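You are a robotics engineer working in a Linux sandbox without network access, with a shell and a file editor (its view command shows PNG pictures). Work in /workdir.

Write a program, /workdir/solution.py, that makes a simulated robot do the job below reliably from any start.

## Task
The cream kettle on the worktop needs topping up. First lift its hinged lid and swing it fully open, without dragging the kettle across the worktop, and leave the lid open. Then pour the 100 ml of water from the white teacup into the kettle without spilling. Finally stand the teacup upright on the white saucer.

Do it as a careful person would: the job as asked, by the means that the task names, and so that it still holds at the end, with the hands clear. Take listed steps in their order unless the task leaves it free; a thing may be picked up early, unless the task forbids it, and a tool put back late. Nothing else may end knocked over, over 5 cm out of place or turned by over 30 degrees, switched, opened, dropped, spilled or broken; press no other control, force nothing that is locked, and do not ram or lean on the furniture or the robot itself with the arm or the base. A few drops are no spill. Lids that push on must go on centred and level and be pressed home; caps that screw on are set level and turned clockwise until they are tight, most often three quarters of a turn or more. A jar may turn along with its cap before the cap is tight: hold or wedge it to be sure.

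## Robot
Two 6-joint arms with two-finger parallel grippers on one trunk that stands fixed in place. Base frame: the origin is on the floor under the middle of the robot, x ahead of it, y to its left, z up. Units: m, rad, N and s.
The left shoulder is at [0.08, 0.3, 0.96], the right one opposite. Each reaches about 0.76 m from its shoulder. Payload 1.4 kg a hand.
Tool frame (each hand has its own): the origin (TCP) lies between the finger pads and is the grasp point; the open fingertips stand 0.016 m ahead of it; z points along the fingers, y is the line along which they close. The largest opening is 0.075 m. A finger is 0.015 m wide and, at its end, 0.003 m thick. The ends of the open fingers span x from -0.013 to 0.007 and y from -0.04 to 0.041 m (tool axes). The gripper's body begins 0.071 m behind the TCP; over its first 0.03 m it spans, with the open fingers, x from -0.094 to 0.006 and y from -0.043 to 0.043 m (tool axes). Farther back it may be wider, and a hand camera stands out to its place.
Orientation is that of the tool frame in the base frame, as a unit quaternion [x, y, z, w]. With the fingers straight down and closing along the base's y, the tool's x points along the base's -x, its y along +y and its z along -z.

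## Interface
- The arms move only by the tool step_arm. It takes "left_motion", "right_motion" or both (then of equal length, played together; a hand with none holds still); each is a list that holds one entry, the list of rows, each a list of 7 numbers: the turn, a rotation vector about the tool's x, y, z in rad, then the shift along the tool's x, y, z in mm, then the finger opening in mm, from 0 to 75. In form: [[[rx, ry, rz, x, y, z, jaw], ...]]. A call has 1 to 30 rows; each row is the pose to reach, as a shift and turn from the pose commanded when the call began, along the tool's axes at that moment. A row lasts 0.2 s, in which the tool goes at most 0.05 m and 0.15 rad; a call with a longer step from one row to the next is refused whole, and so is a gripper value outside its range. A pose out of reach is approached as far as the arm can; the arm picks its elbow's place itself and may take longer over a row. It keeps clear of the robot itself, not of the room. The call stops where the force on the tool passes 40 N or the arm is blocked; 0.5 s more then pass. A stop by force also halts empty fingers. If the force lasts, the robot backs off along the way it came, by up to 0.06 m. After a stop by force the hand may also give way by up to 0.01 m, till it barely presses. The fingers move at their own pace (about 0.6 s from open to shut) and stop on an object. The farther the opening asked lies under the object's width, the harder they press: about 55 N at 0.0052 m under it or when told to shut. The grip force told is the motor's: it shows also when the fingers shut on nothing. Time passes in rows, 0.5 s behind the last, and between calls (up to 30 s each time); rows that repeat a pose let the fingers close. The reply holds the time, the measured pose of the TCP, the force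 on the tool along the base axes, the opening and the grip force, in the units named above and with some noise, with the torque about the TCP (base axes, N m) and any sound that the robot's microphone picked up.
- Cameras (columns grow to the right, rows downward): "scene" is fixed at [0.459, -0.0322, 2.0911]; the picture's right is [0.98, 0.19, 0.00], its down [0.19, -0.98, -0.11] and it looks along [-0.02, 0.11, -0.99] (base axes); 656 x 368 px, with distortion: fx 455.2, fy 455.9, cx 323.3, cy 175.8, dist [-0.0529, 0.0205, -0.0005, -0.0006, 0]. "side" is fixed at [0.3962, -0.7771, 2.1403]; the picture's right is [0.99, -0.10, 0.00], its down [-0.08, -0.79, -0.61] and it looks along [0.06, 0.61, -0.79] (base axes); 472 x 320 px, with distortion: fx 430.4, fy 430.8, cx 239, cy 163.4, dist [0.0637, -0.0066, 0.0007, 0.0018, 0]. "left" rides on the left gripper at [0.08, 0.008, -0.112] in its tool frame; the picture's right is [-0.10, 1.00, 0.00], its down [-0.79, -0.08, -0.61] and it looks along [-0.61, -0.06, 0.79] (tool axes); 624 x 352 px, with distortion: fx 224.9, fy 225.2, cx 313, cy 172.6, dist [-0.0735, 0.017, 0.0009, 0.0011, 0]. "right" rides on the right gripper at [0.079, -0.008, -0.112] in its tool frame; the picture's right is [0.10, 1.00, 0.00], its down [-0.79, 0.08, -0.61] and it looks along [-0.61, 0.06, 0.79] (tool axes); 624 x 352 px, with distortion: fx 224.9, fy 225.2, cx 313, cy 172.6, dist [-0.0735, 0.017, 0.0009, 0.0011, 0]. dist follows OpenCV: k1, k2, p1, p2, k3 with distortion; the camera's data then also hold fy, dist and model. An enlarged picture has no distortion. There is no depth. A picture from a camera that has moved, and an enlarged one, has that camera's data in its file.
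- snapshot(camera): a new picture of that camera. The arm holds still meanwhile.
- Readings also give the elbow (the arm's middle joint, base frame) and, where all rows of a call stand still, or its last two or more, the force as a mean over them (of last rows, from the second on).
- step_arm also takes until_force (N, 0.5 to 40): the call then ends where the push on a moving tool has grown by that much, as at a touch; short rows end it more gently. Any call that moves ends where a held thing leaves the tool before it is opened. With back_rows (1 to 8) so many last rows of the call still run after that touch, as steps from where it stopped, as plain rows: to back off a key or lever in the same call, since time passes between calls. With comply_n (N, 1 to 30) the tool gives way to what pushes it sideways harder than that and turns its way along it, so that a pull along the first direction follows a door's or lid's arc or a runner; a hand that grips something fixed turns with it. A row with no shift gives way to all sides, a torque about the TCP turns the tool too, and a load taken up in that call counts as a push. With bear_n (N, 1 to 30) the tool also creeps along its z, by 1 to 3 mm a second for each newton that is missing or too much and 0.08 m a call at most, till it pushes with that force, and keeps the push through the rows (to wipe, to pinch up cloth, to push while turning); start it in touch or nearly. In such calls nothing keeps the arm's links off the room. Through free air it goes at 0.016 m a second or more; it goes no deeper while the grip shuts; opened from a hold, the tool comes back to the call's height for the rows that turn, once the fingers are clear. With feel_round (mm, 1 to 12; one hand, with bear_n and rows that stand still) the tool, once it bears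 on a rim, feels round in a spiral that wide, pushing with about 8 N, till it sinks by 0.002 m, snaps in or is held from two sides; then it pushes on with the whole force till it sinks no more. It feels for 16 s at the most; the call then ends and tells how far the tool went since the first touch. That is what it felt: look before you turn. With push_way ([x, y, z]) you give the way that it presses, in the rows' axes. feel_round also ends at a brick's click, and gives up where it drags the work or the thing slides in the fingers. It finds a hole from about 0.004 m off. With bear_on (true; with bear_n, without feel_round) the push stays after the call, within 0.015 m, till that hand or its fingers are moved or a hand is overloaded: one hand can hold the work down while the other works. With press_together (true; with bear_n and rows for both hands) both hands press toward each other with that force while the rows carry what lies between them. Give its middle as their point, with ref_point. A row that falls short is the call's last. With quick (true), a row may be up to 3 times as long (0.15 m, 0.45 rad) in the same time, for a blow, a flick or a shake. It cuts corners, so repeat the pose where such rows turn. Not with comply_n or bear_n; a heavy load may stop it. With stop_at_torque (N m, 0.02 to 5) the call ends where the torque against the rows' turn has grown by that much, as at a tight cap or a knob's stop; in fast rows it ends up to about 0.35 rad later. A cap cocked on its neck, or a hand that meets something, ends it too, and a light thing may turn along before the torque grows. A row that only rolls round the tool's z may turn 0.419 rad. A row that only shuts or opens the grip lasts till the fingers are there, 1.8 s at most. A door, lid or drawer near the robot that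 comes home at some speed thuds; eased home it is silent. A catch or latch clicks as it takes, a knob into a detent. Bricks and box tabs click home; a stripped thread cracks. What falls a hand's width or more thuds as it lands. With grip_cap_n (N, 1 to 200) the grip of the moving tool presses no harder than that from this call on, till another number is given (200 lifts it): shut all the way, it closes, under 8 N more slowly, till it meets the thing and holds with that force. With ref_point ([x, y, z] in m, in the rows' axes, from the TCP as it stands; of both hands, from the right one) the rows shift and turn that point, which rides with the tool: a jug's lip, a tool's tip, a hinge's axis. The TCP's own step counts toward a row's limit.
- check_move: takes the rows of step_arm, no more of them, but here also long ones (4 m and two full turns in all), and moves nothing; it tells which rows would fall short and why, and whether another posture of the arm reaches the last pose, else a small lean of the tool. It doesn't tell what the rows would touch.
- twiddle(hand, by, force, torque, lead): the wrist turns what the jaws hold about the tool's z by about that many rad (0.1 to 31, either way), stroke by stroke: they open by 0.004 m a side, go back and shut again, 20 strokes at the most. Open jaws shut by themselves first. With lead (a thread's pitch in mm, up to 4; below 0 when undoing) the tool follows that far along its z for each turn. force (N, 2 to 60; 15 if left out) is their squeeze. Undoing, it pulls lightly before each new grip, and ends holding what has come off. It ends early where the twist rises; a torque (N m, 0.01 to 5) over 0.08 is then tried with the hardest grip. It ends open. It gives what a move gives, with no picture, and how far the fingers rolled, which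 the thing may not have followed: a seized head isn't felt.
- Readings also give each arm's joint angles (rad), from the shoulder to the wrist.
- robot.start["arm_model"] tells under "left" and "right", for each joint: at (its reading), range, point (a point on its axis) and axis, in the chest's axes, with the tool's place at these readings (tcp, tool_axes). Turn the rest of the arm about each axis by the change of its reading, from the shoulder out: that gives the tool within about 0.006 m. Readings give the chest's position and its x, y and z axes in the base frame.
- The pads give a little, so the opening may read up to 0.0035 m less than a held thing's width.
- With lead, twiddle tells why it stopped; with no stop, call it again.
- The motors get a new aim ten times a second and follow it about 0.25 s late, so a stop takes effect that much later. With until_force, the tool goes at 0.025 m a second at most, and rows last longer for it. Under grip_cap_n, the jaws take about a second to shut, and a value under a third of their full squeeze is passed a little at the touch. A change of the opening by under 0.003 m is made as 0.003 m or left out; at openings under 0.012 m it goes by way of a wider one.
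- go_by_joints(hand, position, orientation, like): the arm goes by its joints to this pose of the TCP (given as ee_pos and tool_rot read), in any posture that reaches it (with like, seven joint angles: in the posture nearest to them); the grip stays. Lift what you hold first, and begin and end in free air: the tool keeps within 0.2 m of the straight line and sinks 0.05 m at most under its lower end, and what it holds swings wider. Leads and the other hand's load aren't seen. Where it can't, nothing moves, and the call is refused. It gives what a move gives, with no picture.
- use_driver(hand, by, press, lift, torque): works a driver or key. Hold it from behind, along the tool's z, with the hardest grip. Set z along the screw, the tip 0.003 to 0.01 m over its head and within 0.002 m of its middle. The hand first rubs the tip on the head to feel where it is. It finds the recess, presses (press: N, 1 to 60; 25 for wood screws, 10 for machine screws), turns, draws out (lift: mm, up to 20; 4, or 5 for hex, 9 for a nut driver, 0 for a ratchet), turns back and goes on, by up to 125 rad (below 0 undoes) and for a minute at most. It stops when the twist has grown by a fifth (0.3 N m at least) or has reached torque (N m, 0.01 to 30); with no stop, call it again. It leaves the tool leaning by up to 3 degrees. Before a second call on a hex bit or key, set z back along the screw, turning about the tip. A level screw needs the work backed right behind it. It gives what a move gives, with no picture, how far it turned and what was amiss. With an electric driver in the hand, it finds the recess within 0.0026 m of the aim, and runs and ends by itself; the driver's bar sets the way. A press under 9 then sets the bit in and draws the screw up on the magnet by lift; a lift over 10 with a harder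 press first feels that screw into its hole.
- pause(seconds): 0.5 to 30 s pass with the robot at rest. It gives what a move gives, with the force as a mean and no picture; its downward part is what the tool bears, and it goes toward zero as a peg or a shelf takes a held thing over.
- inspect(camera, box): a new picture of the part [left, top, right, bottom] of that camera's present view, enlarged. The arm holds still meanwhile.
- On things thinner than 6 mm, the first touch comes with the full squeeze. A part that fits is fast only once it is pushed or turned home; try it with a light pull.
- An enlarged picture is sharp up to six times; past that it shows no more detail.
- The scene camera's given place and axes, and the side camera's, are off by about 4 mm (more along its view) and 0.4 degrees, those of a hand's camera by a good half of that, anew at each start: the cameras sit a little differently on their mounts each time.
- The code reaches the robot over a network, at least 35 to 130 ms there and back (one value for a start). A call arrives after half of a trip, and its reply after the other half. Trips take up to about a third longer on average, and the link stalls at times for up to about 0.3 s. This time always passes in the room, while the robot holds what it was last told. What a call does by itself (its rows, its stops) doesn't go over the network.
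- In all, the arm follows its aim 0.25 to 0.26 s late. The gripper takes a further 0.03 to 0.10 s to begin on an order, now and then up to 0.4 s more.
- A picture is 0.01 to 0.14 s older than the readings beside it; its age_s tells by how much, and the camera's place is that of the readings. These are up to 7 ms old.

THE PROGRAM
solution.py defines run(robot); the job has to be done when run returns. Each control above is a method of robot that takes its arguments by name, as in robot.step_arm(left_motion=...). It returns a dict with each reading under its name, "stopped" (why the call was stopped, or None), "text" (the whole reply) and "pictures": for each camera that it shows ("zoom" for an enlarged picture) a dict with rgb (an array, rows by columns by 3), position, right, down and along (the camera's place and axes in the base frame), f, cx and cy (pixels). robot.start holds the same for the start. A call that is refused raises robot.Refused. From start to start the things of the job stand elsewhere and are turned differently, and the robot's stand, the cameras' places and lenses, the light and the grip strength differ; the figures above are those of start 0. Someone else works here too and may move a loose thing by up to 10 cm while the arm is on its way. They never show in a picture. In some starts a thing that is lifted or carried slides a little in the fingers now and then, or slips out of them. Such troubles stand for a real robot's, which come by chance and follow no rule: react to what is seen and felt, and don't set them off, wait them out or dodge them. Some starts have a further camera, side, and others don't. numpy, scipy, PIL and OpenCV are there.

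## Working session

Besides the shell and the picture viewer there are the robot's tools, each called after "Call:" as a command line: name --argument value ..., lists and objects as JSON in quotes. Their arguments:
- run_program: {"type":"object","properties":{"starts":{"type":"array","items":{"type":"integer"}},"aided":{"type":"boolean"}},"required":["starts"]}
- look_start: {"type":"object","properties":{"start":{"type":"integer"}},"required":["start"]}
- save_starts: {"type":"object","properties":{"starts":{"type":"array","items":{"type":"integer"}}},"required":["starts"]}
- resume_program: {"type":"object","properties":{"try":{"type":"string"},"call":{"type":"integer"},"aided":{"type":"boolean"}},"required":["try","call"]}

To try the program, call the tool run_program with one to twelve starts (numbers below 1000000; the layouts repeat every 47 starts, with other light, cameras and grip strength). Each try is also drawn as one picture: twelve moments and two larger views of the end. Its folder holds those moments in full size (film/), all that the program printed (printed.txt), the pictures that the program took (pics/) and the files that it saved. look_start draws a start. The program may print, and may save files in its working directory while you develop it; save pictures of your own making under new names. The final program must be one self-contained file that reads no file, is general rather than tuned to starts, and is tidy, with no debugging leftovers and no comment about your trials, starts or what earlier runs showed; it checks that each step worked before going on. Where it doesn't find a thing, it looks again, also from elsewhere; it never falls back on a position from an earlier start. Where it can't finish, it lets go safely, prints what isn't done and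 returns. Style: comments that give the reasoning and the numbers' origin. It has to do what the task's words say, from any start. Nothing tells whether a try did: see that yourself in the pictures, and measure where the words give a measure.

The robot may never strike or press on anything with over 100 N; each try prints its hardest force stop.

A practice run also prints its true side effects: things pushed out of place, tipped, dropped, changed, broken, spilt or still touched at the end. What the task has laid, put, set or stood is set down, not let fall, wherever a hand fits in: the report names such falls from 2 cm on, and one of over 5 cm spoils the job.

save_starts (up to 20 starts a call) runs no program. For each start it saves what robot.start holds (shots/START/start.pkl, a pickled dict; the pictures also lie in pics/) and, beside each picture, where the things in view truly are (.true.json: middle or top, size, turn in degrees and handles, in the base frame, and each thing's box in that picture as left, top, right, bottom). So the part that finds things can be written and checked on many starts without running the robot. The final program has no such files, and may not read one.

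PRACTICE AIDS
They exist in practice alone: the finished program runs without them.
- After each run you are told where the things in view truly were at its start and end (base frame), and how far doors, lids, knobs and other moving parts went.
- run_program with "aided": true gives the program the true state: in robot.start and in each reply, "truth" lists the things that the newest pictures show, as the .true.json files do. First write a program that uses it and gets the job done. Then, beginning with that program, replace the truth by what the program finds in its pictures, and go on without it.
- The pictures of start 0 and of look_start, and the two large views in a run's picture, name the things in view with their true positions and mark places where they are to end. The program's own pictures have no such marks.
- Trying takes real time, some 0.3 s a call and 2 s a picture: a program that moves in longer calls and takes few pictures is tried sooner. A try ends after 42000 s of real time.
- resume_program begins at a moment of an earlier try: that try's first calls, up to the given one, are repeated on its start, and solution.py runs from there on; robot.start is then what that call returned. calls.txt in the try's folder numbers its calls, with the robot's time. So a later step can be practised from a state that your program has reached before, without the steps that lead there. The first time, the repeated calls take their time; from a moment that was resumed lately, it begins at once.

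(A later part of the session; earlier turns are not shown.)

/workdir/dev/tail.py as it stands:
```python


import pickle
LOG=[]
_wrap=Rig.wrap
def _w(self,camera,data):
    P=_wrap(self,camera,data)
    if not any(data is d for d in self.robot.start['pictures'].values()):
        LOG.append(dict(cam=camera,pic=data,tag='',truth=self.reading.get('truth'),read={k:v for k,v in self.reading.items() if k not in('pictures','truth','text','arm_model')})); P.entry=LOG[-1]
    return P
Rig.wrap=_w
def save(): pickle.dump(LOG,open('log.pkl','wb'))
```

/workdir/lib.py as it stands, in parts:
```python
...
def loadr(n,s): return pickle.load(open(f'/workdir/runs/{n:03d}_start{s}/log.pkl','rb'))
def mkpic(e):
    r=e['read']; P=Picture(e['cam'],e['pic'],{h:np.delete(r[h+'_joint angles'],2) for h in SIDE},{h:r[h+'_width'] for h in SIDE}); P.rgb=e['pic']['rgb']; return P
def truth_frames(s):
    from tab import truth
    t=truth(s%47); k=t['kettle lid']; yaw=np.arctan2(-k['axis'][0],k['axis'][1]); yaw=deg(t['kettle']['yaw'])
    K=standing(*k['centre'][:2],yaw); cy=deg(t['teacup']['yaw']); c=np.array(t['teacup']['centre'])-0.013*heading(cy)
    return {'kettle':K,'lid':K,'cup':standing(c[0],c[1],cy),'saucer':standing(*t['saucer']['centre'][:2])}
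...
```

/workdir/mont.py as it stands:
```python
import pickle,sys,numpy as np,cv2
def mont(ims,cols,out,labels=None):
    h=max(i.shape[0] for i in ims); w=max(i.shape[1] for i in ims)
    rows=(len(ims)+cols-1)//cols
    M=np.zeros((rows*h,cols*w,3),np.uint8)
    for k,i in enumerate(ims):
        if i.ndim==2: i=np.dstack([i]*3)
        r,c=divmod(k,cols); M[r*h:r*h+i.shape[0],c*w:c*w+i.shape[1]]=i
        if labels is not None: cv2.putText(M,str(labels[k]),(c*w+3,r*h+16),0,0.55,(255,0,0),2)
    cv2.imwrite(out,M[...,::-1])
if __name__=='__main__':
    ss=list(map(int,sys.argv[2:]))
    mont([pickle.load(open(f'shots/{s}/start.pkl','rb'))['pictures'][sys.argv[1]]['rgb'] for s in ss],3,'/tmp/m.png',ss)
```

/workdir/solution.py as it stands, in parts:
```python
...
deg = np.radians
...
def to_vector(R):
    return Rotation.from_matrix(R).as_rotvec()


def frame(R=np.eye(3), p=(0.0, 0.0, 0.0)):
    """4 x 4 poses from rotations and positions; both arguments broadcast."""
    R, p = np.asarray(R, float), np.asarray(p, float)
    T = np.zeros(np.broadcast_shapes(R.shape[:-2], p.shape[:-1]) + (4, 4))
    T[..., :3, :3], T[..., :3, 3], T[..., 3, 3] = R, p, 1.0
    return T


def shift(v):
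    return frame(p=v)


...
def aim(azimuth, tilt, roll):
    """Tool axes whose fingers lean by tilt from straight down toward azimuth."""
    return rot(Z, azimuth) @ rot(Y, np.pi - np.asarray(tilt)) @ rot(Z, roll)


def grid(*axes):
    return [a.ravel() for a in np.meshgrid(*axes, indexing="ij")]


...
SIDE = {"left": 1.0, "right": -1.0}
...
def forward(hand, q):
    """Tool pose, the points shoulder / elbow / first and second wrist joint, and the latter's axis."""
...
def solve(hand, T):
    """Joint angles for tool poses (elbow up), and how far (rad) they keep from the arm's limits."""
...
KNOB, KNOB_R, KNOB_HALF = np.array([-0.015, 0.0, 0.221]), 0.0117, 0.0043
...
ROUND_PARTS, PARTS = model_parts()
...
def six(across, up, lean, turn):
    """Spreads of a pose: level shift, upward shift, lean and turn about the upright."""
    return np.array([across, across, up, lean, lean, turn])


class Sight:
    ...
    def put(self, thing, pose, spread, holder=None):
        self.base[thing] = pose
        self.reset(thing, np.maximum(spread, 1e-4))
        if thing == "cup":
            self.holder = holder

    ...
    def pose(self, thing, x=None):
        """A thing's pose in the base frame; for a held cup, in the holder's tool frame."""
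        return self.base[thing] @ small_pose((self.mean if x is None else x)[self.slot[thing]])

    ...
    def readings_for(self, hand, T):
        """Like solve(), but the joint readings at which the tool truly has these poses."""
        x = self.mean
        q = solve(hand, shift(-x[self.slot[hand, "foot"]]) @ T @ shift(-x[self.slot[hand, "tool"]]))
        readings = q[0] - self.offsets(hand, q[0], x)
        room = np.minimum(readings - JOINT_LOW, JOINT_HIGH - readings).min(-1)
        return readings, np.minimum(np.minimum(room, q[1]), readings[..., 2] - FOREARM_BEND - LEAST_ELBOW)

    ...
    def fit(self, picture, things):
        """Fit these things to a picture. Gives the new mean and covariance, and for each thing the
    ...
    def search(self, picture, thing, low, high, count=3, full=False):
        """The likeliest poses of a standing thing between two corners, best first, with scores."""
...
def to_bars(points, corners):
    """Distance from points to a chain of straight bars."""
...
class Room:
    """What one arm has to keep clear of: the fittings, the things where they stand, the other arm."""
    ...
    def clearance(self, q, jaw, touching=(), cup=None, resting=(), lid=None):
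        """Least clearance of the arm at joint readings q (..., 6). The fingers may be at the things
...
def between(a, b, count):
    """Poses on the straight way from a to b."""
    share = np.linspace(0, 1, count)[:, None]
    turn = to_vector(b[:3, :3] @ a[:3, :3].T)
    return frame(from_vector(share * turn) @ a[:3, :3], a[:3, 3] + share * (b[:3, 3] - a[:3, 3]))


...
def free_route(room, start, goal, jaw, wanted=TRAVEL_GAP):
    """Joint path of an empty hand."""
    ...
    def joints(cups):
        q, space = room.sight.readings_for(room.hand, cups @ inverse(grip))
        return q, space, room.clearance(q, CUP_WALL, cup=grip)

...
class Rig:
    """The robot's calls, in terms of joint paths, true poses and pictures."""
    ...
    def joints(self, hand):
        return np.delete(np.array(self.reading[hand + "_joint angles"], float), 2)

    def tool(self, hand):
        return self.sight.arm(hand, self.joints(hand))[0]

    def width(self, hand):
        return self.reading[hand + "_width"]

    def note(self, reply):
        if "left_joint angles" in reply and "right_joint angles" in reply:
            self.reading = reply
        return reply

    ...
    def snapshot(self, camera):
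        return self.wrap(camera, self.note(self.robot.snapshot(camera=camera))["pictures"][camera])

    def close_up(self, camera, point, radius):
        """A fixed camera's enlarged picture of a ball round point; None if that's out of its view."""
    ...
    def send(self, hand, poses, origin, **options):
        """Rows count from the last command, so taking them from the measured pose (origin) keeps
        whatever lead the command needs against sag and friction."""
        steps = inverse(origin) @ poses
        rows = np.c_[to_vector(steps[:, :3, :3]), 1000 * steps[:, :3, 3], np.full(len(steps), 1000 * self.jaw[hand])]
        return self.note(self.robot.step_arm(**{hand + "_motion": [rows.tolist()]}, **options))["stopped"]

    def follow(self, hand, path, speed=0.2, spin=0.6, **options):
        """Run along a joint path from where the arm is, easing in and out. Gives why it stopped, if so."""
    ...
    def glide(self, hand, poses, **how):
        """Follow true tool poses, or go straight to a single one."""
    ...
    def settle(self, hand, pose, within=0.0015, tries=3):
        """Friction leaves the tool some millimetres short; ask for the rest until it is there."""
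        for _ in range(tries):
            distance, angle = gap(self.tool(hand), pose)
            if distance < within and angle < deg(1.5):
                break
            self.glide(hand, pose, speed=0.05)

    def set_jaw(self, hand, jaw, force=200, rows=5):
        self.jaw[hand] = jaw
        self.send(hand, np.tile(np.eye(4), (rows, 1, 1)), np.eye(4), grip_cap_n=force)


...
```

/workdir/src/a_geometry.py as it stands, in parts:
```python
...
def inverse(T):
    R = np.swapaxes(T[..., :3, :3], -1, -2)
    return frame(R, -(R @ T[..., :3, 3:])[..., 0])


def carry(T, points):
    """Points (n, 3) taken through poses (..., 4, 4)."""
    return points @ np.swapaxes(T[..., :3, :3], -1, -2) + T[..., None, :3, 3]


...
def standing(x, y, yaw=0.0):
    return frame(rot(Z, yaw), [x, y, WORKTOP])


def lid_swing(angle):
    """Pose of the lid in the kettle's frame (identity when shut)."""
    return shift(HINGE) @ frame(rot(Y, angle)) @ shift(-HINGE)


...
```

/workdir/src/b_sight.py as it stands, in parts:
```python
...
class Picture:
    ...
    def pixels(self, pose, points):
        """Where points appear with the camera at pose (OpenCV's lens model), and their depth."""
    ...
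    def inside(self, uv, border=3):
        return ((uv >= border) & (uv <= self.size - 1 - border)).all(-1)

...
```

```bash
cd /workdir && cat > dev/ex6.py <<'E'
def run(robot):
  try:
    np.set_printoptions(precision=3,suppress=True,linewidth=150)
    G=Rig(robot); S=G.sight
    park={h:solve(h,frame(aim(0.9*SIDE[h],0.8,0),[0.25,0.55*SIDE[h],1.12]))[0] for h in SIDE}
    for h in SIDE:
        G.glide(h,shift([-.02,0,.1])@G.tool(h)); G.follow(h,np.linspace(G.joints(h),park[h],20))
    P=G.snapshot('scene')
    for th in PARTS:
        S.put(th,S.search(P,th,(0.33,-0.58),(0.84,0.56),full=th=='cup')[0][1],six(.01,0,0,.1))
    def look(P,things):
        m,c,sup=S.fit(P,things); S.mean,S.cov=m,c
    look(G.close_up('scene',S.pose('kettle')[:3,3]+.1*Z,.16),['kettle'])
    edge=min(S.pose(t)[0,3] for t in PARTS)-0.05
    def room(h): return Room(S,h,edge,G.joints('left' if h=='right' else 'right'))
    def go(h,T):
        q,sp=S.readings_for(h,T); path=free_route(room(h),G.joints(h),q,G.jaw[h]); G.follow(h,path)
    def grip(h):
        az,ti=grid(deg(np.arange(0,360,5)),deg(np.arange(-80,81,5))); K=S.pose('kettle')
        g=frame(aim(az,ti,0),KNOB)@shift([0.001,0,-0.004]); q,sp=S.readings_for(h,K@g); sc=np.minimum(sp,.3)-.2*np.abs(ti); i=np.flatnonzero(sp>0.1); sc[sp<=0.1]=-9
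        if len(i): sc[i]-=9*(room(h).clearance(q[i],0.03,touching=('knob',))<0.001)
        j=sc.argmax(); return sc[j],h,g[j],np.degrees([az[j],ti[j]])
    h=max((grip(h) for h in SIDE),key=lambda r:r[0])[1]; s=SIDE[h]; K=S.pose('kettle')[:3,3]
    for T in (frame(aim(-0.5*s,0.6,0),[K[0]-.2,K[1]+.18*s,1.12]),frame(aim(-0.5*s,0.8,-0.6*s),[K[0]-.16,K[1]+.1*s,1.2])):
        go(h,T); look(G.snapshot(h),['kettle','cup','saucer'])
    _,_,g,desc=grip(h); print(h,desc)
    G.set_jaw(h,0.05)
    go(h,S.pose('kettle')@g@shift([0,0,-.06])); look(G.snapshot(h),['kettle'])
    G.glide(h,S.pose('kettle')@g@shift([0,0,-.025]),speed=.06); look(G.snapshot(h),['kettle'])
    G.glide(h,S.pose('kettle')@g,speed=.04); G.settle(h,S.pose('kettle')@g); G.snapshot(h)
    G.set_jaw(h,0.0,18,8)
    def tr(tag):
        r=G.reading; G.note(robot.snapshot(camera='scene')); T={t['name']:t for t in G.reading['truth']}; L=T['kettle lid']; print(tag,L['now'],L['centre'],G.width(h),r.get(h+'_mean force'),(r['stopped'] or '')[30:55],[l for l in r['text'].split('\n') if not l.startswith(('left','right','chest','stop','time'))] or ''); return L['now']
    for k,d in enumerate([0.03]+[0.015]*7):
        T=G.tool(h); G.send(h,np.array([shift([0,0,d*min(1,(j+1)/3)])@T for j in range(6)]),T)
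        if tr(k)>10 or G.width(h)<0.01: break
  finally: save()
E
cat src/[a-y]_*.py dev/tail.py dev/ex6.py > solution.py
```

```text
(no output)
```

Call:
run_program --starts '[2,13,24,30]' --aided true

```text
start 2: the program crashed; ended at 0 s after 0 calls; force stops 0; side effects: none; picture: runs/019_start2/film.png
truly, at the start (base frame, m): kettle lid middle [0.466, -0.158, 1.109], turned to -0.0 degrees (shut 0.0, open 82.0); teacup middle [0.549, 0.112, 0.941], turned -33.0 degrees; kettle middle [0.438, -0.152, 1.008], turned 169.0 degrees; saucer middle [0.48, -0.365, 0.92], turned -80.0 degrees; dishwasher power button middle [0.35, 0.17, 0.771], slid to -0.0 (shut 0.0, open 0.002); dishwasher program dial middle [0.341, 0.11, 0.777], turned to 0.0 degrees (shut 0.0, open 240.0); kettle switch middle [0.433, -0.053, 0.932], turned to -0.0 degrees (shut 0.0, open 14.0); dishwasher start button middle [0.35, -0.17, 0.771], slid to -0.0 (shut 0.0, open 0.002); top right waiters' station drawer middle [0.576, -0.472, 0.788], slid to 0.0 (shut 0.0, open 0.475)
truly, at the end (base frame, m): kettle lid middle [0.466, -0.158, 1.109], turned to -0.0 degrees (shut 0.0, open 82.0); teacup middle [0.549, 0.112, 0.941], turned -33.0 degrees; kettle middle [0.438, -0.152, 1.008], turned 169.0 degrees; saucer middle [0.48, -0.365, 0.92], turned -80.0 degrees; dishwasher power button middle [0.35, 0.17, 0.771], slid to -0.0 (shut 0.0, open 0.002); dishwasher program dial middle [0.341, 0.11, 0.777], turned to 0.0 degrees (shut 0.0, open 240.0); kettle switch middle [0.433, -0.053, 0.932], turned to -0.0 degrees (shut 0.0, open 14.0); dishwasher start button middle [0.35, -0.17, 0.771], slid to -0.0 (shut 0.0, open 0.002); top right waiters'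 station drawer middle [0.576, -0.472, 0.788], slid to 0.0 (shut 0.0, open 0.475)
truly, parts that move: kettle lid turns from 0 (shut) to 82 (open) degrees: -0 at the start, -0 to -0 on the way, -0 at the end; dishwasher power button slides from 0 (shut) to 2 (open) mm: -0 at the start, -0 to -0 on the way, -0 at the end; dishwasher program dial turns from 0 (shut) to 240 (open) degrees: 0 at the start, 0 to 0 on the way, 0 at the end; kettle switch turns from 0 (shut) to 14 (open) degrees: -0 at the start, -0 to -0 on the way, -0 at the end; dishwasher start button slides from 0 (shut) to 2 (open) mm: -0 at the start, -0 to -0 on the way, -0 at the end; top right waiters' station drawer slides from 0 (shut) to 475 (open) mm: 0 at the start, 0 to 0 on the way, 0 at the end
Traceback (most recent call last):
  File "solution.py", line 935, in run
    G.glide(h,shift([-.02,0,.1])@G.tool(h)); G.follow(h,np.linspace(G.joints(h),park[h],20))
    ~~~~~~~^^^^^^^^^^^^^^^^^^^^^^^^^^^^^^^^
  File "solution.py", line 903, in glide
    raise Setback("the %s arm can't reach that far" % hand)
<run_path>.Setback: the left arm can't reach that far

start 13: the program ran to its end; ended at 47 s after 37 calls; force stops 0; side effects: kettle lid is still touched; picture: runs/019_start13/film.png
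truly, at the start (base frame, m): kettle lid middle [0.553, 0.139, 1.109], turned to -0.0 degrees (shut 0.0, open 82.0); teacup middle [0.579, 0.387, 0.941], turned 21.0 degrees; kettle middle [0.537, 0.162, 1.008], turned 127.0 degrees; saucer middle [0.485, -0.142, 0.92], turned 21.0 degrees; dishwasher power button middle [0.4, 0.27, 0.771], slid to -0.0 (shut 0.0, open 0.002); dishwasher program dial middle [0.391, 0.21, 0.777], turned to 0.0 degrees (shut 0.0, open 240.0); dishwasher start button middle [0.4, -0.07, 0.771], slid to -0.0 (shut 0.0, open 0.002); kettle switch middle [0.599, 0.24, 0.932], turned to -0.0 degrees (shut 0.0, open 14.0); top right waiters' station drawer middle [0.626, -0.372, 0.788], slid to 0.0 (shut 0.0, open 0.475); second right waiters' station drawer middle [0.626, -0.372, 0.642], slid to 0.0 (shut 0.0, open 0.475); kettle base middle [0.728, -0.22, 0.921], turned -90.0 degrees
truly, at the end (base frame, m): kettle lid middle [0.537, 0.144, 1.112], turned to 0.1 degrees (shut 0.0, open 82.0); teacup middle [0.579, 0.387, 0.941], turned 21.0 degrees; kettle middle [0.524, 0.165, 1.01], turned 127.0 degrees; saucer middle [0.485, -0.142, 0.92], turned 21.0 degrees; kettle switch middle [0.59, 0.24, 0.935], turned to 0.0 degrees (shut 0.0, open 14.0); lid middle [0.898, 0.25, 1.12], turned -90.0 degrees; dishwasher program dial middle [0.391, 0.21, 0.777], turned to 0.0 degrees (shut 0.0, open 240.0); water bottle middle [0.898, 0.25, 1.016], turned -90.0 degrees; dishwasher tablet middle [0.908, 0.114, 0.925], turned 180.0 degrees; ramekin middle [0.908, 0.1, 0.933], turned 180.0 degrees; coffee machine pod lever middle [0.685, -0.6, 1.145], turned to -0.0 degrees (shut 0.0, open 95.0)
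truly, parts that move: kettle lid turns from 0 (shut) to 82 (open) degrees: -0 at the start, -0 to 0.1 on the way, 0.1 at the end; dishwasher power button slides from 0 (shut) to 2 (open) mm: -0 at the start, -0 to -0 on the way, -0 at the end; dishwasher program dial turns from 0 (shut) to 240 (open) degrees: 0 at the start, 0 to 0 on the way, 0 at the end; dishwasher start button slides from 0 (shut) to 2 (open) mm: -0 at the start, -0 to -0 on the way, -0 at the end; kettle switch turns from 0 (shut) to 14 (open) degrees: -0 at the start, -0 to -0 on the way, 0 at the end; top right waiters' station drawer slides from 0 (shut) to 475 (open) mm: 0 at the start, 0 to 0 on the way, 0 at the end; second right waiters' station drawer slides from 0 (shut) to 475 (open) mm: 0 at the start, 0 to 0 on the way, 0 at the end; coffee machine pod lever turns from 0 (shut) to 95 (open) degrees: -0 at the start, -0 to -0 on the way, -0 at the end
left [190.  55.]
0 0.1 [0.543, 0.143, 1.111] 0.023 [-2.43, 1.15, -4.11]  
1 0.1 [0.543, 0.143, 1.111] 0.023 None  
2 0.1 [0.542, 0.143, 1.111] 0.023 None  
3 0.0 [0.545, 0.141, 1.11] 0.0232 None  
4 0.1 [0.545, 0.141, 1.11] 0.023 None  
5 0.1 [0.542, 0.142, 1.11] 0.023 None  
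6 0.1 [0.541, 0.142, 1.11] 0.023 None  
7 0.1 [0.537, 0.144, 1.112] 0.023 None

start 24: the program ran to its end; ended at 49 s after 37 calls; force stops 0; side effects: kettle lid is still touched; picture: runs/019_start24/film.png
truly, at the start (base frame, m): kettle lid middle [0.599, -0.06, 1.109], turned to -0.0 degrees (shut 0.0, open 82.0); teacup middle [0.495, 0.223, 0.941], turned -80.0 degrees; kettle middle [0.587, -0.035, 1.008], turned 117.0 degrees; saucer middle [0.521, -0.293, 0.92], turned 13.0 degrees; dishwasher power button middle [0.45, 0.22, 0.771], slid to -0.0 (shut 0.0, open 0.002); dishwasher program dial middle [0.441, 0.16, 0.777], turned to 0.0 degrees (shut 0.0, open 240.0); dishwasher start button middle [0.45, -0.12, 0.771], slid to -0.0 (shut 0.0, open 0.002); top right waiters' station drawer middle [0.676, -0.422, 0.788], slid to 0.0 (shut 0.0, open 0.475); kettle base middle [0.72, -0.302, 0.921], turned -90.0 degrees; kettle switch middle [0.661, 0.031, 0.932], turned to -0.0 degrees (shut 0.0, open 14.0)
truly, at the end (base frame, m): kettle lid middle [0.588, -0.065, 1.109], turned to 0.1 degrees (shut 0.0, open 82.0); teacup middle [0.495, 0.223, 0.941], turned -80.0 degrees; kettle middle [0.576, -0.04, 1.008], turned 117.0 degrees; saucer middle [0.521, -0.293, 0.92], turned 13.0 degrees; kettle switch middle [0.652, 0.025, 0.932], turned to 0.0 degrees (shut 0.0, open 14.0); kettle base middle [0.72, -0.302, 0.921], turned -90.0 degrees; dishwasher start button middle [0.45, -0.12, 0.771], slid to -0.0 (shut 0.0, open 0.002); ramekin middle [0.958, 0.05, 0.933], turned 180.0 degrees
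truly, parts that move: kettle lid turns from 0 (shut) to 82 (open) degrees: -0 at the start, -0 to 0.1 on the way, 0.1 at the end; dishwasher power button slides from 0 (shut) to 2 (open) mm: -0 at the start, -0 to -0 on the way, -0 at the end; dishwasher program dial turns from 0 (shut) to 240 (open) degrees: 0 at the start, 0 to 0 on the way, 0 at the end; dishwasher start button slides from 0 (shut) to 2 (open) mm: -0 at the start, -0 to -0 on the way, -0 at the end; top right waiters' station drawer slides from 0 (shut) to 475 (open) mm: 0 at the start, 0 to 0 on the way, 0 at the end; kettle switch turns from 0 (shut) to 14 (open) degrees: -0 at the start, -0 to -0 on the way, 0 at the end
right [265.  60.]
0 0.1 [0.595, -0.062, 1.109] 0.0229 [-2.71, -1.03, -5.31]  
1 0.1 [0.595, -0.062, 1.109] 0.0229 None  
2 0.1 [0.592, -0.064, 1.109] 0.0229 None  
3 0.0 [0.589, -0.065, 1.109] 0.0229 None  
4 0.0 [0.589, -0.065, 1.109] 0.0229 None  
5 0.0 [0.589, -0.065, 1.109] 0.0229 None  
6 0.0 [0.589, -0.065, 1.109] 0.0229 None  
7 0.1 [0.588, -0.065, 1.109] 0.0229 None

start 30: the program crashed; ended at 0 s after 0 calls; force stops 0; side effects: none; picture: runs/019_start30/film.png
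truly, at the start (base frame, m): kettle lid middle [0.61, 0.038, 1.109], turned to -0.0 degrees (shut 0.0, open 82.0); teacup middle [0.489, 0.248, 0.941], turned -60.0 degrees; kettle middle [0.592, 0.017, 1.008], turned -131.0 degrees; saucer middle [0.437, -0.26, 0.92], turned -86.0 degrees; dishwasher power button middle [0.35, 0.27, 0.771], slid to -0.0 (shut 0.0, open 0.002); dishwasher program dial middle [0.341, 0.21, 0.777], turned to 0.0 degrees (shut 0.0, open 240.0); kettle switch middle [0.503, 0.062, 0.932], turned to -0.0 degrees (shut 0.0, open 14.0); top right waiters' station drawer middle [0.576, -0.372, 0.788], slid to 0.0 (shut 0.0, open 0.475)
truly, at the end (base frame, m): kettle lid middle [0.61, 0.038, 1.109], turned to -0.0 degrees (shut 0.0, open 82.0); teacup middle [0.489, 0.248, 0.941], turned -60.0 degrees; kettle middle [0.592, 0.017, 1.008], turned -131.0 degrees; saucer middle [0.437, -0.26, 0.92], turned -86.0 degrees; dishwasher power button middle [0.35, 0.27, 0.771], slid to -0.0 (shut 0.0, open 0.002); dishwasher program dial middle [0.341, 0.21, 0.777], turned to 0.0 degrees (shut 0.0, open 240.0); kettle switch middle [0.503, 0.062, 0.932], turned to -0.0 degrees (shut 0.0, open 14.0); top right waiters' station drawer middle [0.576, -0.372, 0.788], slid to 0.0 (shut 0.0, open 0.475)
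truly, parts that move: kettle lid turns from 0 (shut) to 82 (open) degrees: -0 at the start, -0 to -0 on the way, -0 at the end; dishwasher power button slides from 0 (shut) to 2 (open) mm: -0 at the start, -0 to -0 on the way, -0 at the end; dishwasher program dial turns from 0 (shut) to 240 (open) degrees: 0 at the start, 0 to 0 on the way, 0 at the end; kettle switch turns from 0 (shut) to 14 (open) degrees: -0 at the start, -0 to -0 on the way, -0 at the end; top right waiters' station drawer slides from 0 (shut) to 475 (open) mm: 0 at the start, 0 to 0 on the way, 0 at the end
Traceback (most recent call last):
  File "solution.py", line 935, in run
    G.glide(h,shift([-.02,0,.1])@G.tool(h)); G.follow(h,np.linspace(G.joints(h),park[h],20))
    ~~~~~~~^^^^^^^^^^^^^^^^^^^^^^^^^^^^^^^^
  File "solution.py", line 903, in glide
    raise Setback("the %s arm can't reach that far" % hand)
<run_path>.Setback: the left arm can't reach that far
```

```bash
cd /workdir && cat > t_tmp.py <<'E'
from lib import *
out=[];lab=[]
for n,s in ((6,1),(6,10),(5,0)):
    L=loadr(n,s); K=truth_frames(s)['kettle']
    for i,e in enumerate(L):
        if 'pic' not in e or e['pic'] is None: continue
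        try: P=mkpic(e)
        except Exception as ex: continue
        p=carry(K,np.array([[-0.04,0,0.2]])); uv,d=P.pixels(P.pose,p); sc=P.focal[0]/d[0]
        eye=carry(inverse(K),P.pose[None,:3,3])[0]
        if P.inside(uv[0],40) and d[0]>0.03 and eye[2]>0.21 and sc>900:
            u,v=uv[0].astype(int); r=int(0.075*sc); im=cv2.getRectSubPix(P.rgb,(2*r,2*r),(float(u),float(v)))
            out.append((sc,cv2.resize(im,(320,320),interpolation=cv2.INTER_CUBIC),'%d/%d/%d %s'%(n,s,i,e['cam'])))
out.sort(key=lambda t:-t[0]); print(len(out))
mont([o[1] for o in out[:12]],4,'/tmp/m.png',[o[2] for o in out[:12]])
E
python t_tmp.py
```

```text
7
```

View /tmp/m.png

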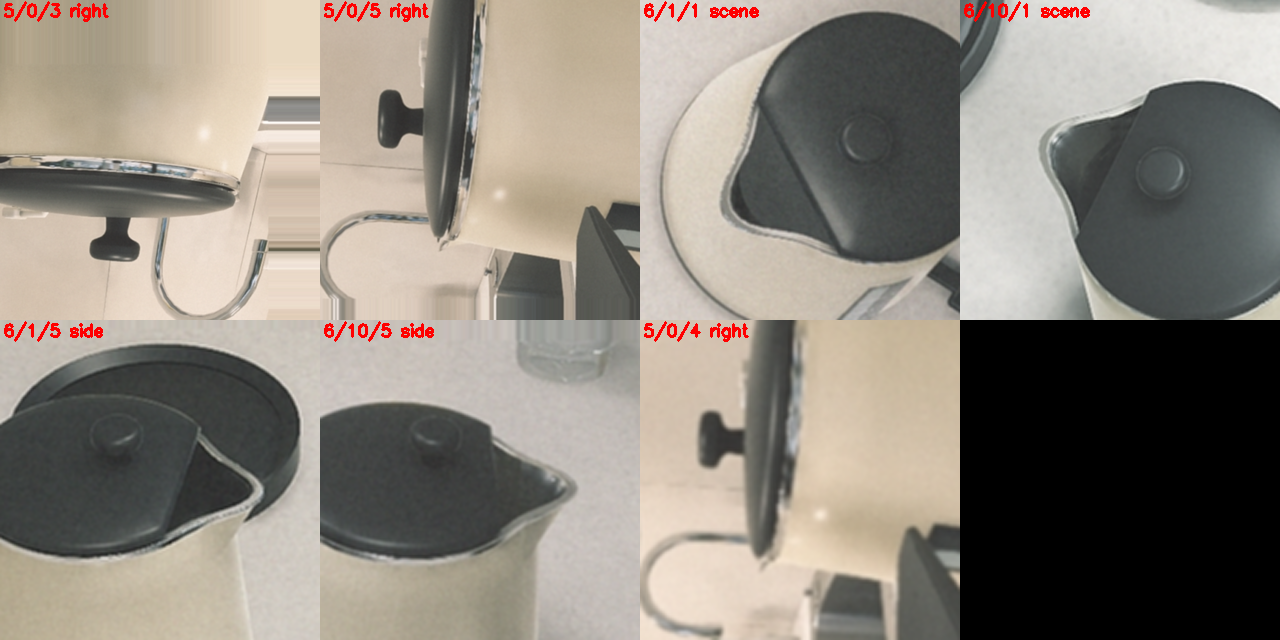

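```bash
cd /workdir && cat > dev/common.py <<'E'
KQ=np.array([80,80,80,10,10,10.])
def jac(h,q):
    T0=forward(h,q)[0]; T1=forward(h,q+1e-6*np.eye(6))[0]
    return np.c_[T1[:,:3,3]-T0[:3,3],to_vector(T1[:,:3,:3]@T0[:3,:3].T)].T/1e-6
class Ex:
    def __init__(s,robot):
        np.set_printoptions(precision=3,suppress=True,linewidth=150); s.robot=robot; s.G=Rig(robot); s.S=s.G.sight
    def look(s,P,things):
        m,c,sup=s.S.fit(P,things); s.S.mean,s.S.cov=m,c
    def begin(s):
        G,S=s.G,s.S
        for h in SIDE:
            park=solve(h,frame(aim(0.9*SIDE[h],0.8,0),[0.25,0.55*SIDE[h],1.12]))[0]
            if G.tool(h)[2,3]<1: G.glide(h,shift([-.02,0,.1])@G.tool(h))
            G.follow(h,np.linspace(G.joints(h),park,20))
        P=G.snapshot('scene')
        for th in PARTS: S.put(th,S.search(P,th,(0.33,-0.58),(0.84,0.56),full=th=='cup')[0][1],six(.01,0,0,.1))
        s.look(G.close_up('scene',S.pose('kettle')[:3,3]+.1*Z,.16),['kettle'])
        s.edge=min(S.pose(t)[0,3] for t in PARTS)-0.05
    def room(s,h): return Room(s.S,h,s.edge,s.G.joints('left' if h=='right' else 'right'))
    def go(s,h,T):
        q,sp=s.S.readings_for(h,T); assert sp>0,sp; s.G.follow(h,free_route(s.room(h),s.G.joints(h),q,s.G.jaw[h]))
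    def cal(s,h):
        k=SIDE[h]; K=s.S.pose('kettle')[:3,3]
        for T in (frame(aim(-0.5*k,0.8,-0.6*k),[K[0]-.16,K[1]+.1*k,1.2]),frame(aim(-0.5*k,0.6,0),[K[0]-.2,K[1]+.22*k,1.12])):
            s.go(h,T); s.look(s.G.snapshot(h),['kettle','cup','saucer'])
    def reach(s,h,g,jaw,way=None):
        G,S=s.G,s.S; G.set_jaw(h,jaw); way=-g[:3,2] if way is None else way
        s.go(h,S.pose('kettle')@shift(.06*way)@g); s.look(G.snapshot(h),['kettle'])
        G.glide(h,S.pose('kettle')@shift(.025*way)@g,speed=.06); s.look(G.snapshot(h),['kettle'])
        G.glide(h,S.pose('kettle')@g,speed=.04); G.settle(h,S.pose('kettle')@g); G.snapshot(h)
    def tr(s,tag,h):
        G=s.G; r=G.reading; G.note(s.robot.snapshot(camera='scene')); T={t['name']:t for t in G.reading['truth']}; L=T.get('kettle lid',{'now':-99,'pivot':0})
        print(tag,'lid',L['now'],L['pivot'],T['kettle']['tilt'],T['kettle']['yaw'],'w',G.width(h),r.get(h+'_mean force') or r[h+'_contact_force'],r[h+'_ft_torque'],r[h+'_ee_pos'],'p%.2f r%.2f'%(G.joints(h)[1:4].sum(),G.joints(h)[5]),(r['stopped'] or '')[28:55],[l for l in r['text'].split('\n') if not l.startswith(('left','right','chest','stop','time'))] or ''); return L['now']
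    def lead(s,h,w,n=6,**o):
        q=s.G.joints(h); T=forward(h,q)[0]; new=forward(h,q+jac(h,q).T@w/KQ)[0]
        return s.G.send(h,between(T,new,n+1)[1:],T,**o)
    def keep(s): pickle.dump((s.S.mean,s.S.cov,s.S.base,s.edge,s.G.jaw),open('state.pkl','wb'))
E
cat > dev/ex7.py <<'E'
def run(robot):
  try:
    E=Ex(robot); G,S=E.G,E.S; E.begin(); E.cal('left'); E.cal('right')
    E.reach('left',frame(aim(deg(-15),deg(68),0),[-0.054,0.002,0.205])@shift([-0.006,0,-0.016]),0.0,Z)
    print(G.glide('left',shift([0,0,-.035])@G.tool('left'),speed=.02)); E.tr('down','left'); print(inverse(S.pose('kettle'))@G.tool('left')@[0.006,0,0.016,1]); G.snapshot('left')
    E.reach('right',frame(aim(deg(85),deg(85),0),KNOB)@shift([0.0,0,-0.003]),0.045)
    G.set_jaw('right',0,200,6); E.tr('grip','right'); G.close_up('scene',S.pose('kettle')[:3,3]+.2*Z,.12); G.close_up('side',S.pose('kettle')[:3,3]+.2*Z,.12); E.keep()
  finally: save()
E
cat > mk.sh <<'E'
cat src/[a-y]_*.py dev/tail.py dev/common.py dev/$1.py | sed 's/to_bars(points, self.other) - 0.075/to_bars(points, self.other) - 0.02/' > solution.py && python -c "import solution"
E
sh mk.sh ex7
```

```text
(no output)
```

Call:
run_program --starts '[33]' --aided true

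```text
start 33: the program ran to its end; ended at 57 s after 38 calls; force stops 0; side effects: kettle lid is still touched; kettle is still touched; picture: runs/020_start33/film.png
truly, at the start (base frame, m): kettle lid middle [0.535, 0.001, 1.109], turned to -0.0 degrees (shut 0.0, open 82.0); teacup middle [0.469, 0.263, 0.941], turned -171.0 degrees; kettle middle [0.561, -0.009, 1.008], turned -21.0 degrees; saucer middle [0.519, -0.363, 0.92], turned 1.0 degrees; dishwasher start button middle [0.4, -0.17, 0.771], slid to -0.0 (shut 0.0, open 0.002); dishwasher power button middle [0.4, 0.17, 0.771], slid to -0.0 (shut 0.0, open 0.002); dishwasher program dial middle [0.391, 0.11, 0.777], turned to 0.0 degrees (shut 0.0, open 240.0); kettle switch middle [0.548, -0.108, 0.932], turned to -0.0 degrees (shut 0.0, open 14.0); top right waiters' station drawer middle [0.626, -0.472, 0.788], slid to 0.0 (shut 0.0, open 0.475); kettle base middle [0.728, -0.304, 0.921], turned -90.0 degrees; second right waiters' station drawer middle [0.626, -0.472, 0.642], slid to 0.0 (shut 0.0, open 0.475)
truly, at the end (base frame, m): kettle lid middle [0.535, 0.001, 1.109], turned to -0.0 degrees (shut 0.0, open 82.0); teacup middle [0.469, 0.263, 0.941], turned -171.0 degrees; kettle middle [0.561, -0.009, 1.008], turned -21.0 degrees; saucer middle [0.519, -0.363, 0.92], turned 1.0 degrees; kettle switch middle [0.548, -0.108, 0.932], turned to 0.0 degrees (shut 0.0, open 14.0); lid middle [0.898, 0.15, 1.12], turned -90.0 degrees; water bottle middle [0.898, 0.15, 1.016], turned -90.0 degrees; kettle base middle [0.728, -0.304, 0.921], turned -90.0 degrees; ramekin middle [0.908, 0.0, 0.933], turned 180.0 degrees; dishwasher tablet middle [0.908, 0.014,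 0.925], turned 180.0 degrees; dishwasher tablet middle [0.908, -0.014, 0.925], turned 180.0 degrees
truly, parts that move: kettle lid turns from 0 (shut) to 82 (open) degrees: -0 at the start, -0 to -0 on the way, -0 at the end; dishwasher start button slides from 0 (shut) to 2 (open) mm: -0 at the start, -0 to -0 on the way, -0 at the end; dishwasher power button slides from 0 (shut) to 2 (open) mm: -0 at the start, -0 to -0 on the way, -0 at the end; dishwasher program dial turns from 0 (shut) to 240 (open) degrees: 0 at the start, 0 to 0 on the way, 0 at the end; kettle switch turns from 0 (shut) to 14 (open) degrees: -0 at the start, -0 to -0 on the way, 0 at the end; top right waiters' station drawer slides from 0 (shut) to 475 (open) mm: 0 at the start, 0 to 0 on the way, 0 at the end; second right waiters' station drawer slides from 0 (shut) to 475 (open) mm: 0 at the start, 0 to 0 on the way, 0 at the end
None
down lid -0.0 [0.589, -0.02, 1.109] 0 -21.0 w 0.0 [3.2, -1.7, 3.4] [0.09, 0.04, -0.05] [0.4748, 0.0288, 1.1209] p1.85 r-0.01  
[-0.048 -0.     0.193  1.   ]
grip lid 0.0 [0.589, -0.02, 1.109] 0 -21.0 w 0.0226 [-1.45, -1.02, 0.68] [-0.02, -0.02, -0.05] [0.5231, 0.0037, 1.1314] p1.70 r-0.08
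```

```bash
cd /workdir && python - <<'E'
from lib import *
L=loadr(20,33); print([(i,e['cam']) for i,e in enumerate(L)])
n=len(L); idx=[i for i,e in enumerate(L) if e['cam']=='left'][-1:]+[i for i,e in enumerate(L) if e['cam']=='right'][-1:]+[n-2,n-1]
mont([L[i]['pic']['rgb'] for i in idx],2,'/tmp/m.png',idx)
E
cat > dev/ex8.py <<'E'
def run(robot):
  try:
    E=Ex(robot); G=E.G; G.jaw={'left':0.0,'right':0.0}
    print(E.lead('left',np.r_[-6*Z,0,0,0])); E.tr('press','left'); h='right'
    for k,d in enumerate([0.03]+[0.012]*4):
        T=G.tool(h); G.send(h,np.array([shift([0,0,d*min(1,(j+1)/3)])@T for j in range(3)]),T)
        if E.tr(k,h)>2 or G.width(h)<0.01: break
    else:
      for F in (12,14,16,18,20,24):
        st=G.send(h,np.array([np.eye(4)]*8),np.eye(4),bear_n=F,push_way=(G.tool(h)[:3,:3].T@Z).tolist(),bear_on=True)
        if E.tr(F,h)>3 or G.width(h)<0.01: break
    G.set_jaw(h,0.045); E.tr('let go',h); G.note(robot.pause(seconds=2)); E.tr('p',h)
  finally: save()
E
sh mk.sh ex8
```

```text
[(0, 'scene'), (1, 'scene'), (2, 'left'), (3, 'left'), (4, 'right'), (5, 'right'), (6, 'left'), (7, 'left'), (8, 'left'), (9, 'left'), (10, 'right'), (11, 'right'), (12, 'right'), (13, 'scene'), (14, 'side')]
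```

View /tmp/m.png

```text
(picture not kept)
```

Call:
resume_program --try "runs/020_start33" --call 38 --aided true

```text
start 33: the program ran to its end; ended at 68 s after 14 calls; force stops 0; side effects: kettle is still touched; picture: runs/021_start33/film.png
truly, at the start (base frame, m): kettle lid middle [0.535, 0.001, 1.109], turned to -0.0 degrees (shut 0.0, open 82.0); teacup middle [0.469, 0.263, 0.941], turned -171.0 degrees; kettle middle [0.561, -0.009, 1.008], turned -21.0 degrees; saucer middle [0.519, -0.363, 0.92], turned 1.0 degrees; dishwasher start button middle [0.4, -0.17, 0.771], slid to -0.0 (shut 0.0, open 0.002); dishwasher power button middle [0.4, 0.17, 0.771], slid to -0.0 (shut 0.0, open 0.002); dishwasher program dial middle [0.391, 0.11, 0.777], turned to 0.0 degrees (shut 0.0, open 240.0); kettle switch middle [0.548, -0.108, 0.932], turned to -0.0 degrees (shut 0.0, open 14.0); top right waiters' station drawer middle [0.626, -0.472, 0.788], slid to 0.0 (shut 0.0, open 0.475); kettle base middle [0.728, -0.304, 0.921], turned -90.0 degrees; second right waiters' station drawer middle [0.626, -0.472, 0.642], slid to 0.0 (shut 0.0, open 0.475)
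truly, at the end (base frame, m): kettle lid middle [0.534, -0.001, 1.112], turned to 2.9 degrees (shut 0.0, open 82.0); teacup middle [0.469, 0.263, 0.941], turned -171.0 degrees; kettle middle [0.559, -0.013, 1.008], turned -23.0 degrees; saucer middle [0.519, -0.363, 0.92], turned 1.0 degrees; kettle switch middle [0.543, -0.111, 0.932], turned to 0.0 degrees (shut 0.0, open 14.0); dishwasher program dial middle [0.391, 0.11, 0.777], turned to 0.0 degrees (shut 0.0, open 240.0); dishwasher power button middle [0.4, 0.17, 0.771], slid to -0.0 (shut 0.0, open 0.002); dishwasher start button middle [0.4, -0.17, 0.771], slid to -0.0 (shut 0.0, open 0.002); lid middle [0.898, 0.15, 1.12], turned -90.0 degrees; water bottle middle [0.898, 0.15, 1.016], turned -90.0 degrees
truly, parts that move: kettle lid turns from 0 (shut) to 82 (open) degrees: -0 at the start, -0 to 3.8 on the way, 2.9 at the end; dishwasher start button slides from 0 (shut) to 2 (open) mm: -0 at the start, -0 to -0 on the way, -0 at the end; dishwasher power button slides from 0 (shut) to 2 (open) mm: -0 at the start, -0 to -0 on the way, -0 at the end; dishwasher program dial turns from 0 (shut) to 240 (open) degrees: 0 at the start, 0 to 0 on the way, 0 at the end; kettle switch turns from 0 (shut) to 14 (open) degrees: -0 at the start, -0 to -0 on the way, 0 at the end; top right waiters' station drawer slides from 0 (shut) to 475 (open) mm: 0 at the start, 0 to 0 on the way, 0 at the end; second right waiters' station drawer slides from 0 (shut) to 475 (open) mm: 0 at the start, 0 to 0 on the way, 0 at the end
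None
press lid -0.0 [0.589, -0.02, 1.109] 0 -21.0 w 0.0 [-0.6, -0.6, 6.9] [-0.01, -0.05, -0.01] [0.4745, 0.0295, 1.1181] p1.85 r-0.00  
0 lid 0.1 [0.589, -0.021, 1.109] 0 -22.0 w 0.0226 [-11.6, -3.2, -9.2] [0.01, -0.6, -0.06] [0.5233, 0.0027, 1.133] p1.78 r-0.12  
1 lid 0.2 [0.589, -0.021, 1.109] 0 -22.0 w 0.0226 [-8.1, -3.6, -8.4] [-0.21, -0.64, -0.06] [0.5235, 0.0025, 1.1335] p1.82 r-0.13  
2 lid 0.2 [0.589, -0.021, 1.109] 0 -22.0 w 0.0226 [-7.0, -2.7, -11.6] [-0.18, -0.61, 0.1] [0.5235, 0.0016, 1.1341] p1.85 r-0.13  
3 lid 3.8 [0.587, -0.025, 1.109] 0 -23.0 w 0.0226 [-6.4, -0.9, -10.3] [0.04, 0.13, 0.21] [0.5234, 0.0002, 1.1391] p1.88 r-0.09  
let go lid 2.9 [0.587, -0.025, 1.109] 0 -23.0 w 0.0449 [-0.01, 0.4, -2.41] [0.0, 0.03, -0.08] [0.5258, 0.0032, 1.1793] p1.75 r-0.08  
p lid 2.9 [0.587, -0.025, 1.109] 0 -23.0 w 0.0449 [1.37, 0.95, -0.82] [-0.02, 0.08, -0.06] [0.5258, 0.0032, 1.1797] p1.75 r-0.08
```

```bash
cd /workdir && cat > dev/ex8.py <<'E'
def run(robot):
  try:
    E=Ex(robot); G=E.G; G.jaw={'left':0.0,'right':0.0}
    print(E.lead('left',np.r_[-6*Z,0,0,0])); E.tr('press','left'); h='right'
    K=standing(0.535,0.001,deg(-21)); T0=G.tool(h); K=shift(T0[:3,3]-carry(K,KNOB[None])[0])@K; g=inverse(K)@T0
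    for k,d in enumerate([0.03]+[0.012]*3):
        T=G.tool(h); G.send(h,np.array([shift([0,0,d*min(1,(j+1)/3)])@T for j in range(3)]),T)
    a=E.tr(k,h); cmd=shift([0,0,.066])@T0
    for k in range(12):
        b=deg(6*k); step=K@lid_swing(b+deg(6))@inverse(lid_swing(b))@inverse(K); p0,p1=(carry(K@lid_swing(c),KNOB[None])[0] for c in (b,b+deg(6)))
        new=frame(step[:3,:3]@cmd[:3,:3],cmd[:3,3]+p1-p0)
        st=G.send(h,between(cmd,new,4)[1:],cmd); cmd=G.tool(h) if st else new
        a=E.tr((k,np.round(1000*(cmd[:3,3]-G.tool(h)[:3,3])).tolist()),h)
        if a>45 or G.width(h)<0.01: break
    G.set_jaw(h,0.045); E.tr('let go',h); G.note(robot.pause(seconds=4)); E.tr('p',h)
  finally: save()
E
sh mk.sh ex8
```

```text
(no output)
```

Call:
resume_program --try "runs/020_start33" --call 38 --aided true

```text
start 33: the program ran to its end; ended at 80 s after 27 calls; force stops 0; side effects: kettle is still touched; picture: runs/022_start33/film.png
truly, at the start (base frame, m): kettle lid middle [0.535, 0.001, 1.109], turned to -0.0 degrees (shut 0.0, open 82.0); teacup middle [0.469, 0.263, 0.941], turned -171.0 degrees; kettle middle [0.561, -0.009, 1.008], turned -21.0 degrees; saucer middle [0.519, -0.363, 0.92], turned 1.0 degrees; dishwasher start button middle [0.4, -0.17, 0.771], slid to -0.0 (shut 0.0, open 0.002); dishwasher power button middle [0.4, 0.17, 0.771], slid to -0.0 (shut 0.0, open 0.002); dishwasher program dial middle [0.391, 0.11, 0.777], turned to 0.0 degrees (shut 0.0, open 240.0); kettle switch middle [0.548, -0.108, 0.932], turned to -0.0 degrees (shut 0.0, open 14.0); top right waiters' station drawer middle [0.626, -0.472, 0.788], slid to 0.0 (shut 0.0, open 0.475); kettle base middle [0.728, -0.304, 0.921], turned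 -90.0 degrees; second right waiters' station drawer middle [0.626, -0.472, 0.642], slid to 0.0 (shut 0.0, open 0.475)
truly, at the end (base frame, m): kettle lid middle [0.533, -0.002, 1.112], turned to 2.9 degrees (shut 0.0, open 82.0); teacup middle [0.469, 0.263, 0.941], turned -171.0 degrees; kettle middle [0.557, -0.015, 1.008], turned -28.0 degrees; saucer middle [0.519, -0.363, 0.92], turned 1.0 degrees; lid middle [0.898, 0.15, 1.12], turned -90.0 degrees; water bottle middle [0.898, 0.15, 1.016], turned -90.0 degrees
truly, parts that move: kettle lid turns from 0 (shut) to 82 (open) degrees: -0 at the start, -0 to 45.7 on the way, 2.9 at the end; dishwasher start button slides from 0 (shut) to 2 (open) mm: -0 at the start, -0 to -0 on the way, -0 at the end; dishwasher power button slides from 0 (shut) to 2 (open) mm: -0 at the start, -0 to -0 on the way, -0 at the end; dishwasher program dial turns from 0 (shut) to 240 (open) degrees: 0 at the start, 0 to 0 on the way, 0 at the end; kettle switch turns from 0 (shut) to 14 (open) degrees: -0 at the start, -0 to -0 on the way, 0 at the end; top right waiters' station drawer slides from 0 (shut) to 475 (open) mm: 0 at the start, 0 to 0 on the way, 0 at the end; second right waiters' station drawer slides from 0 (shut) to 475 (open) mm: 0 at the start, 0 to 0 on the way, 0 at the end
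None
press lid -0.0 [0.589, -0.02, 1.109] 0 -21.0 w 0.0 [-0.6, -0.6, 6.9] [-0.01, -0.05, -0.01] [0.4745, 0.0295, 1.1181] p1.85 r-0.00  
3 lid 4.2 [0.587, -0.025, 1.109] 0 -23.0 w 0.0226 [-5.6, -3.0, -10.9] [0.17, 0.09, 0.16] [0.5233, -0.0002, 1.1399] p1.88 r-0.08  
(0, [0.0, 4.0, 58.0]) lid 10.6 [0.586, -0.027, 1.109] 0 -24.0 w 0.0226 [-11.3, -4.8, -12.6] [0.41, -0.01, 0.13] [0.5255, -0.0013, 1.1473] p1.89 r0.02  
(1, [-1.0, 5.0, 58.0]) lid 16.9 [0.585, -0.028, 1.109] 0 -25.0 w 0.0226 [-12.1, -5.9, -14.5] [0.48, 0.03, 0.27] [0.5293, -0.0031, 1.1546] p1.92 r0.11  
(2, [-0.0, 5.0, 57.0]) lid 23.3 [0.584, -0.029, 1.109] 0 -26.0 w 0.0226 [-13.1, -4.3, -14.6] [0.39, 0.06, 0.17] [0.5337, -0.0057, 1.1617] p1.94 r0.19  
(3, [-1.0, 7.0, 58.0]) lid 29.1 [0.584, -0.03, 1.109] 0 -27.0 w 0.0226 [-8.7, -4.6, -10.3] [0.18, 0.12, 0.2] [0.5378, -0.0084, 1.1676] p1.96 r0.28  
(4, [-1.0, 5.0, 58.0]) lid 35.1 [0.584, -0.029, 1.109] 0 -27.0 w 0.0226 [-13.7, -5.6, -16.5] [0.31, 0.0, 0.25] [0.5439, -0.0098, 1.1735] p1.98 r0.36  
(5, [-3.0, 5.0, 58.0]) lid 41.6 [0.584, -0.027, 1.11] 1 -27.0 w 0.0226 [-11.4, -4.9, -12.0] [0.37, -0.11, 0.24] [0.551, -0.0105, 1.1791] p2.00 r0.45  
(6, [1.0, 3.0, 61.0]) lid 43.9 [0.585, -0.027, 1.11] 1 -28.0 w 0.0226 [-5.4, -3.9, -9.2] [0.44, -0.02, 0.27] [0.553, -0.0115, 1.18] p2.00 r0.49  
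(7, [6.0, 2.0, 64.0]) lid 45.7 [0.584, -0.027, 1.11] 1 -28.0 w 0.0226 [-2.3, -2.7, -5.9] [0.31, 0.03, 0.29] [0.5546, -0.0128, 1.1809] p1.99 r0.53  
let go lid 2.9 [0.584, -0.029, 1.109] 0 -28.0 w 0.0449 [2.04, -0.37, -1.17] [-0.05, 0.04, 0.0] [0.5548, -0.0102, 1.2188] p1.83 r0.53  
p lid 2.9 [0.584, -0.029, 1.109] 0 -28.0 w 0.0449 [0.78, -0.26, -0.92] [-0.03, 0.07, 0.02] [0.5543, -0.0101, 1.2194] p1.83 r0.53
```

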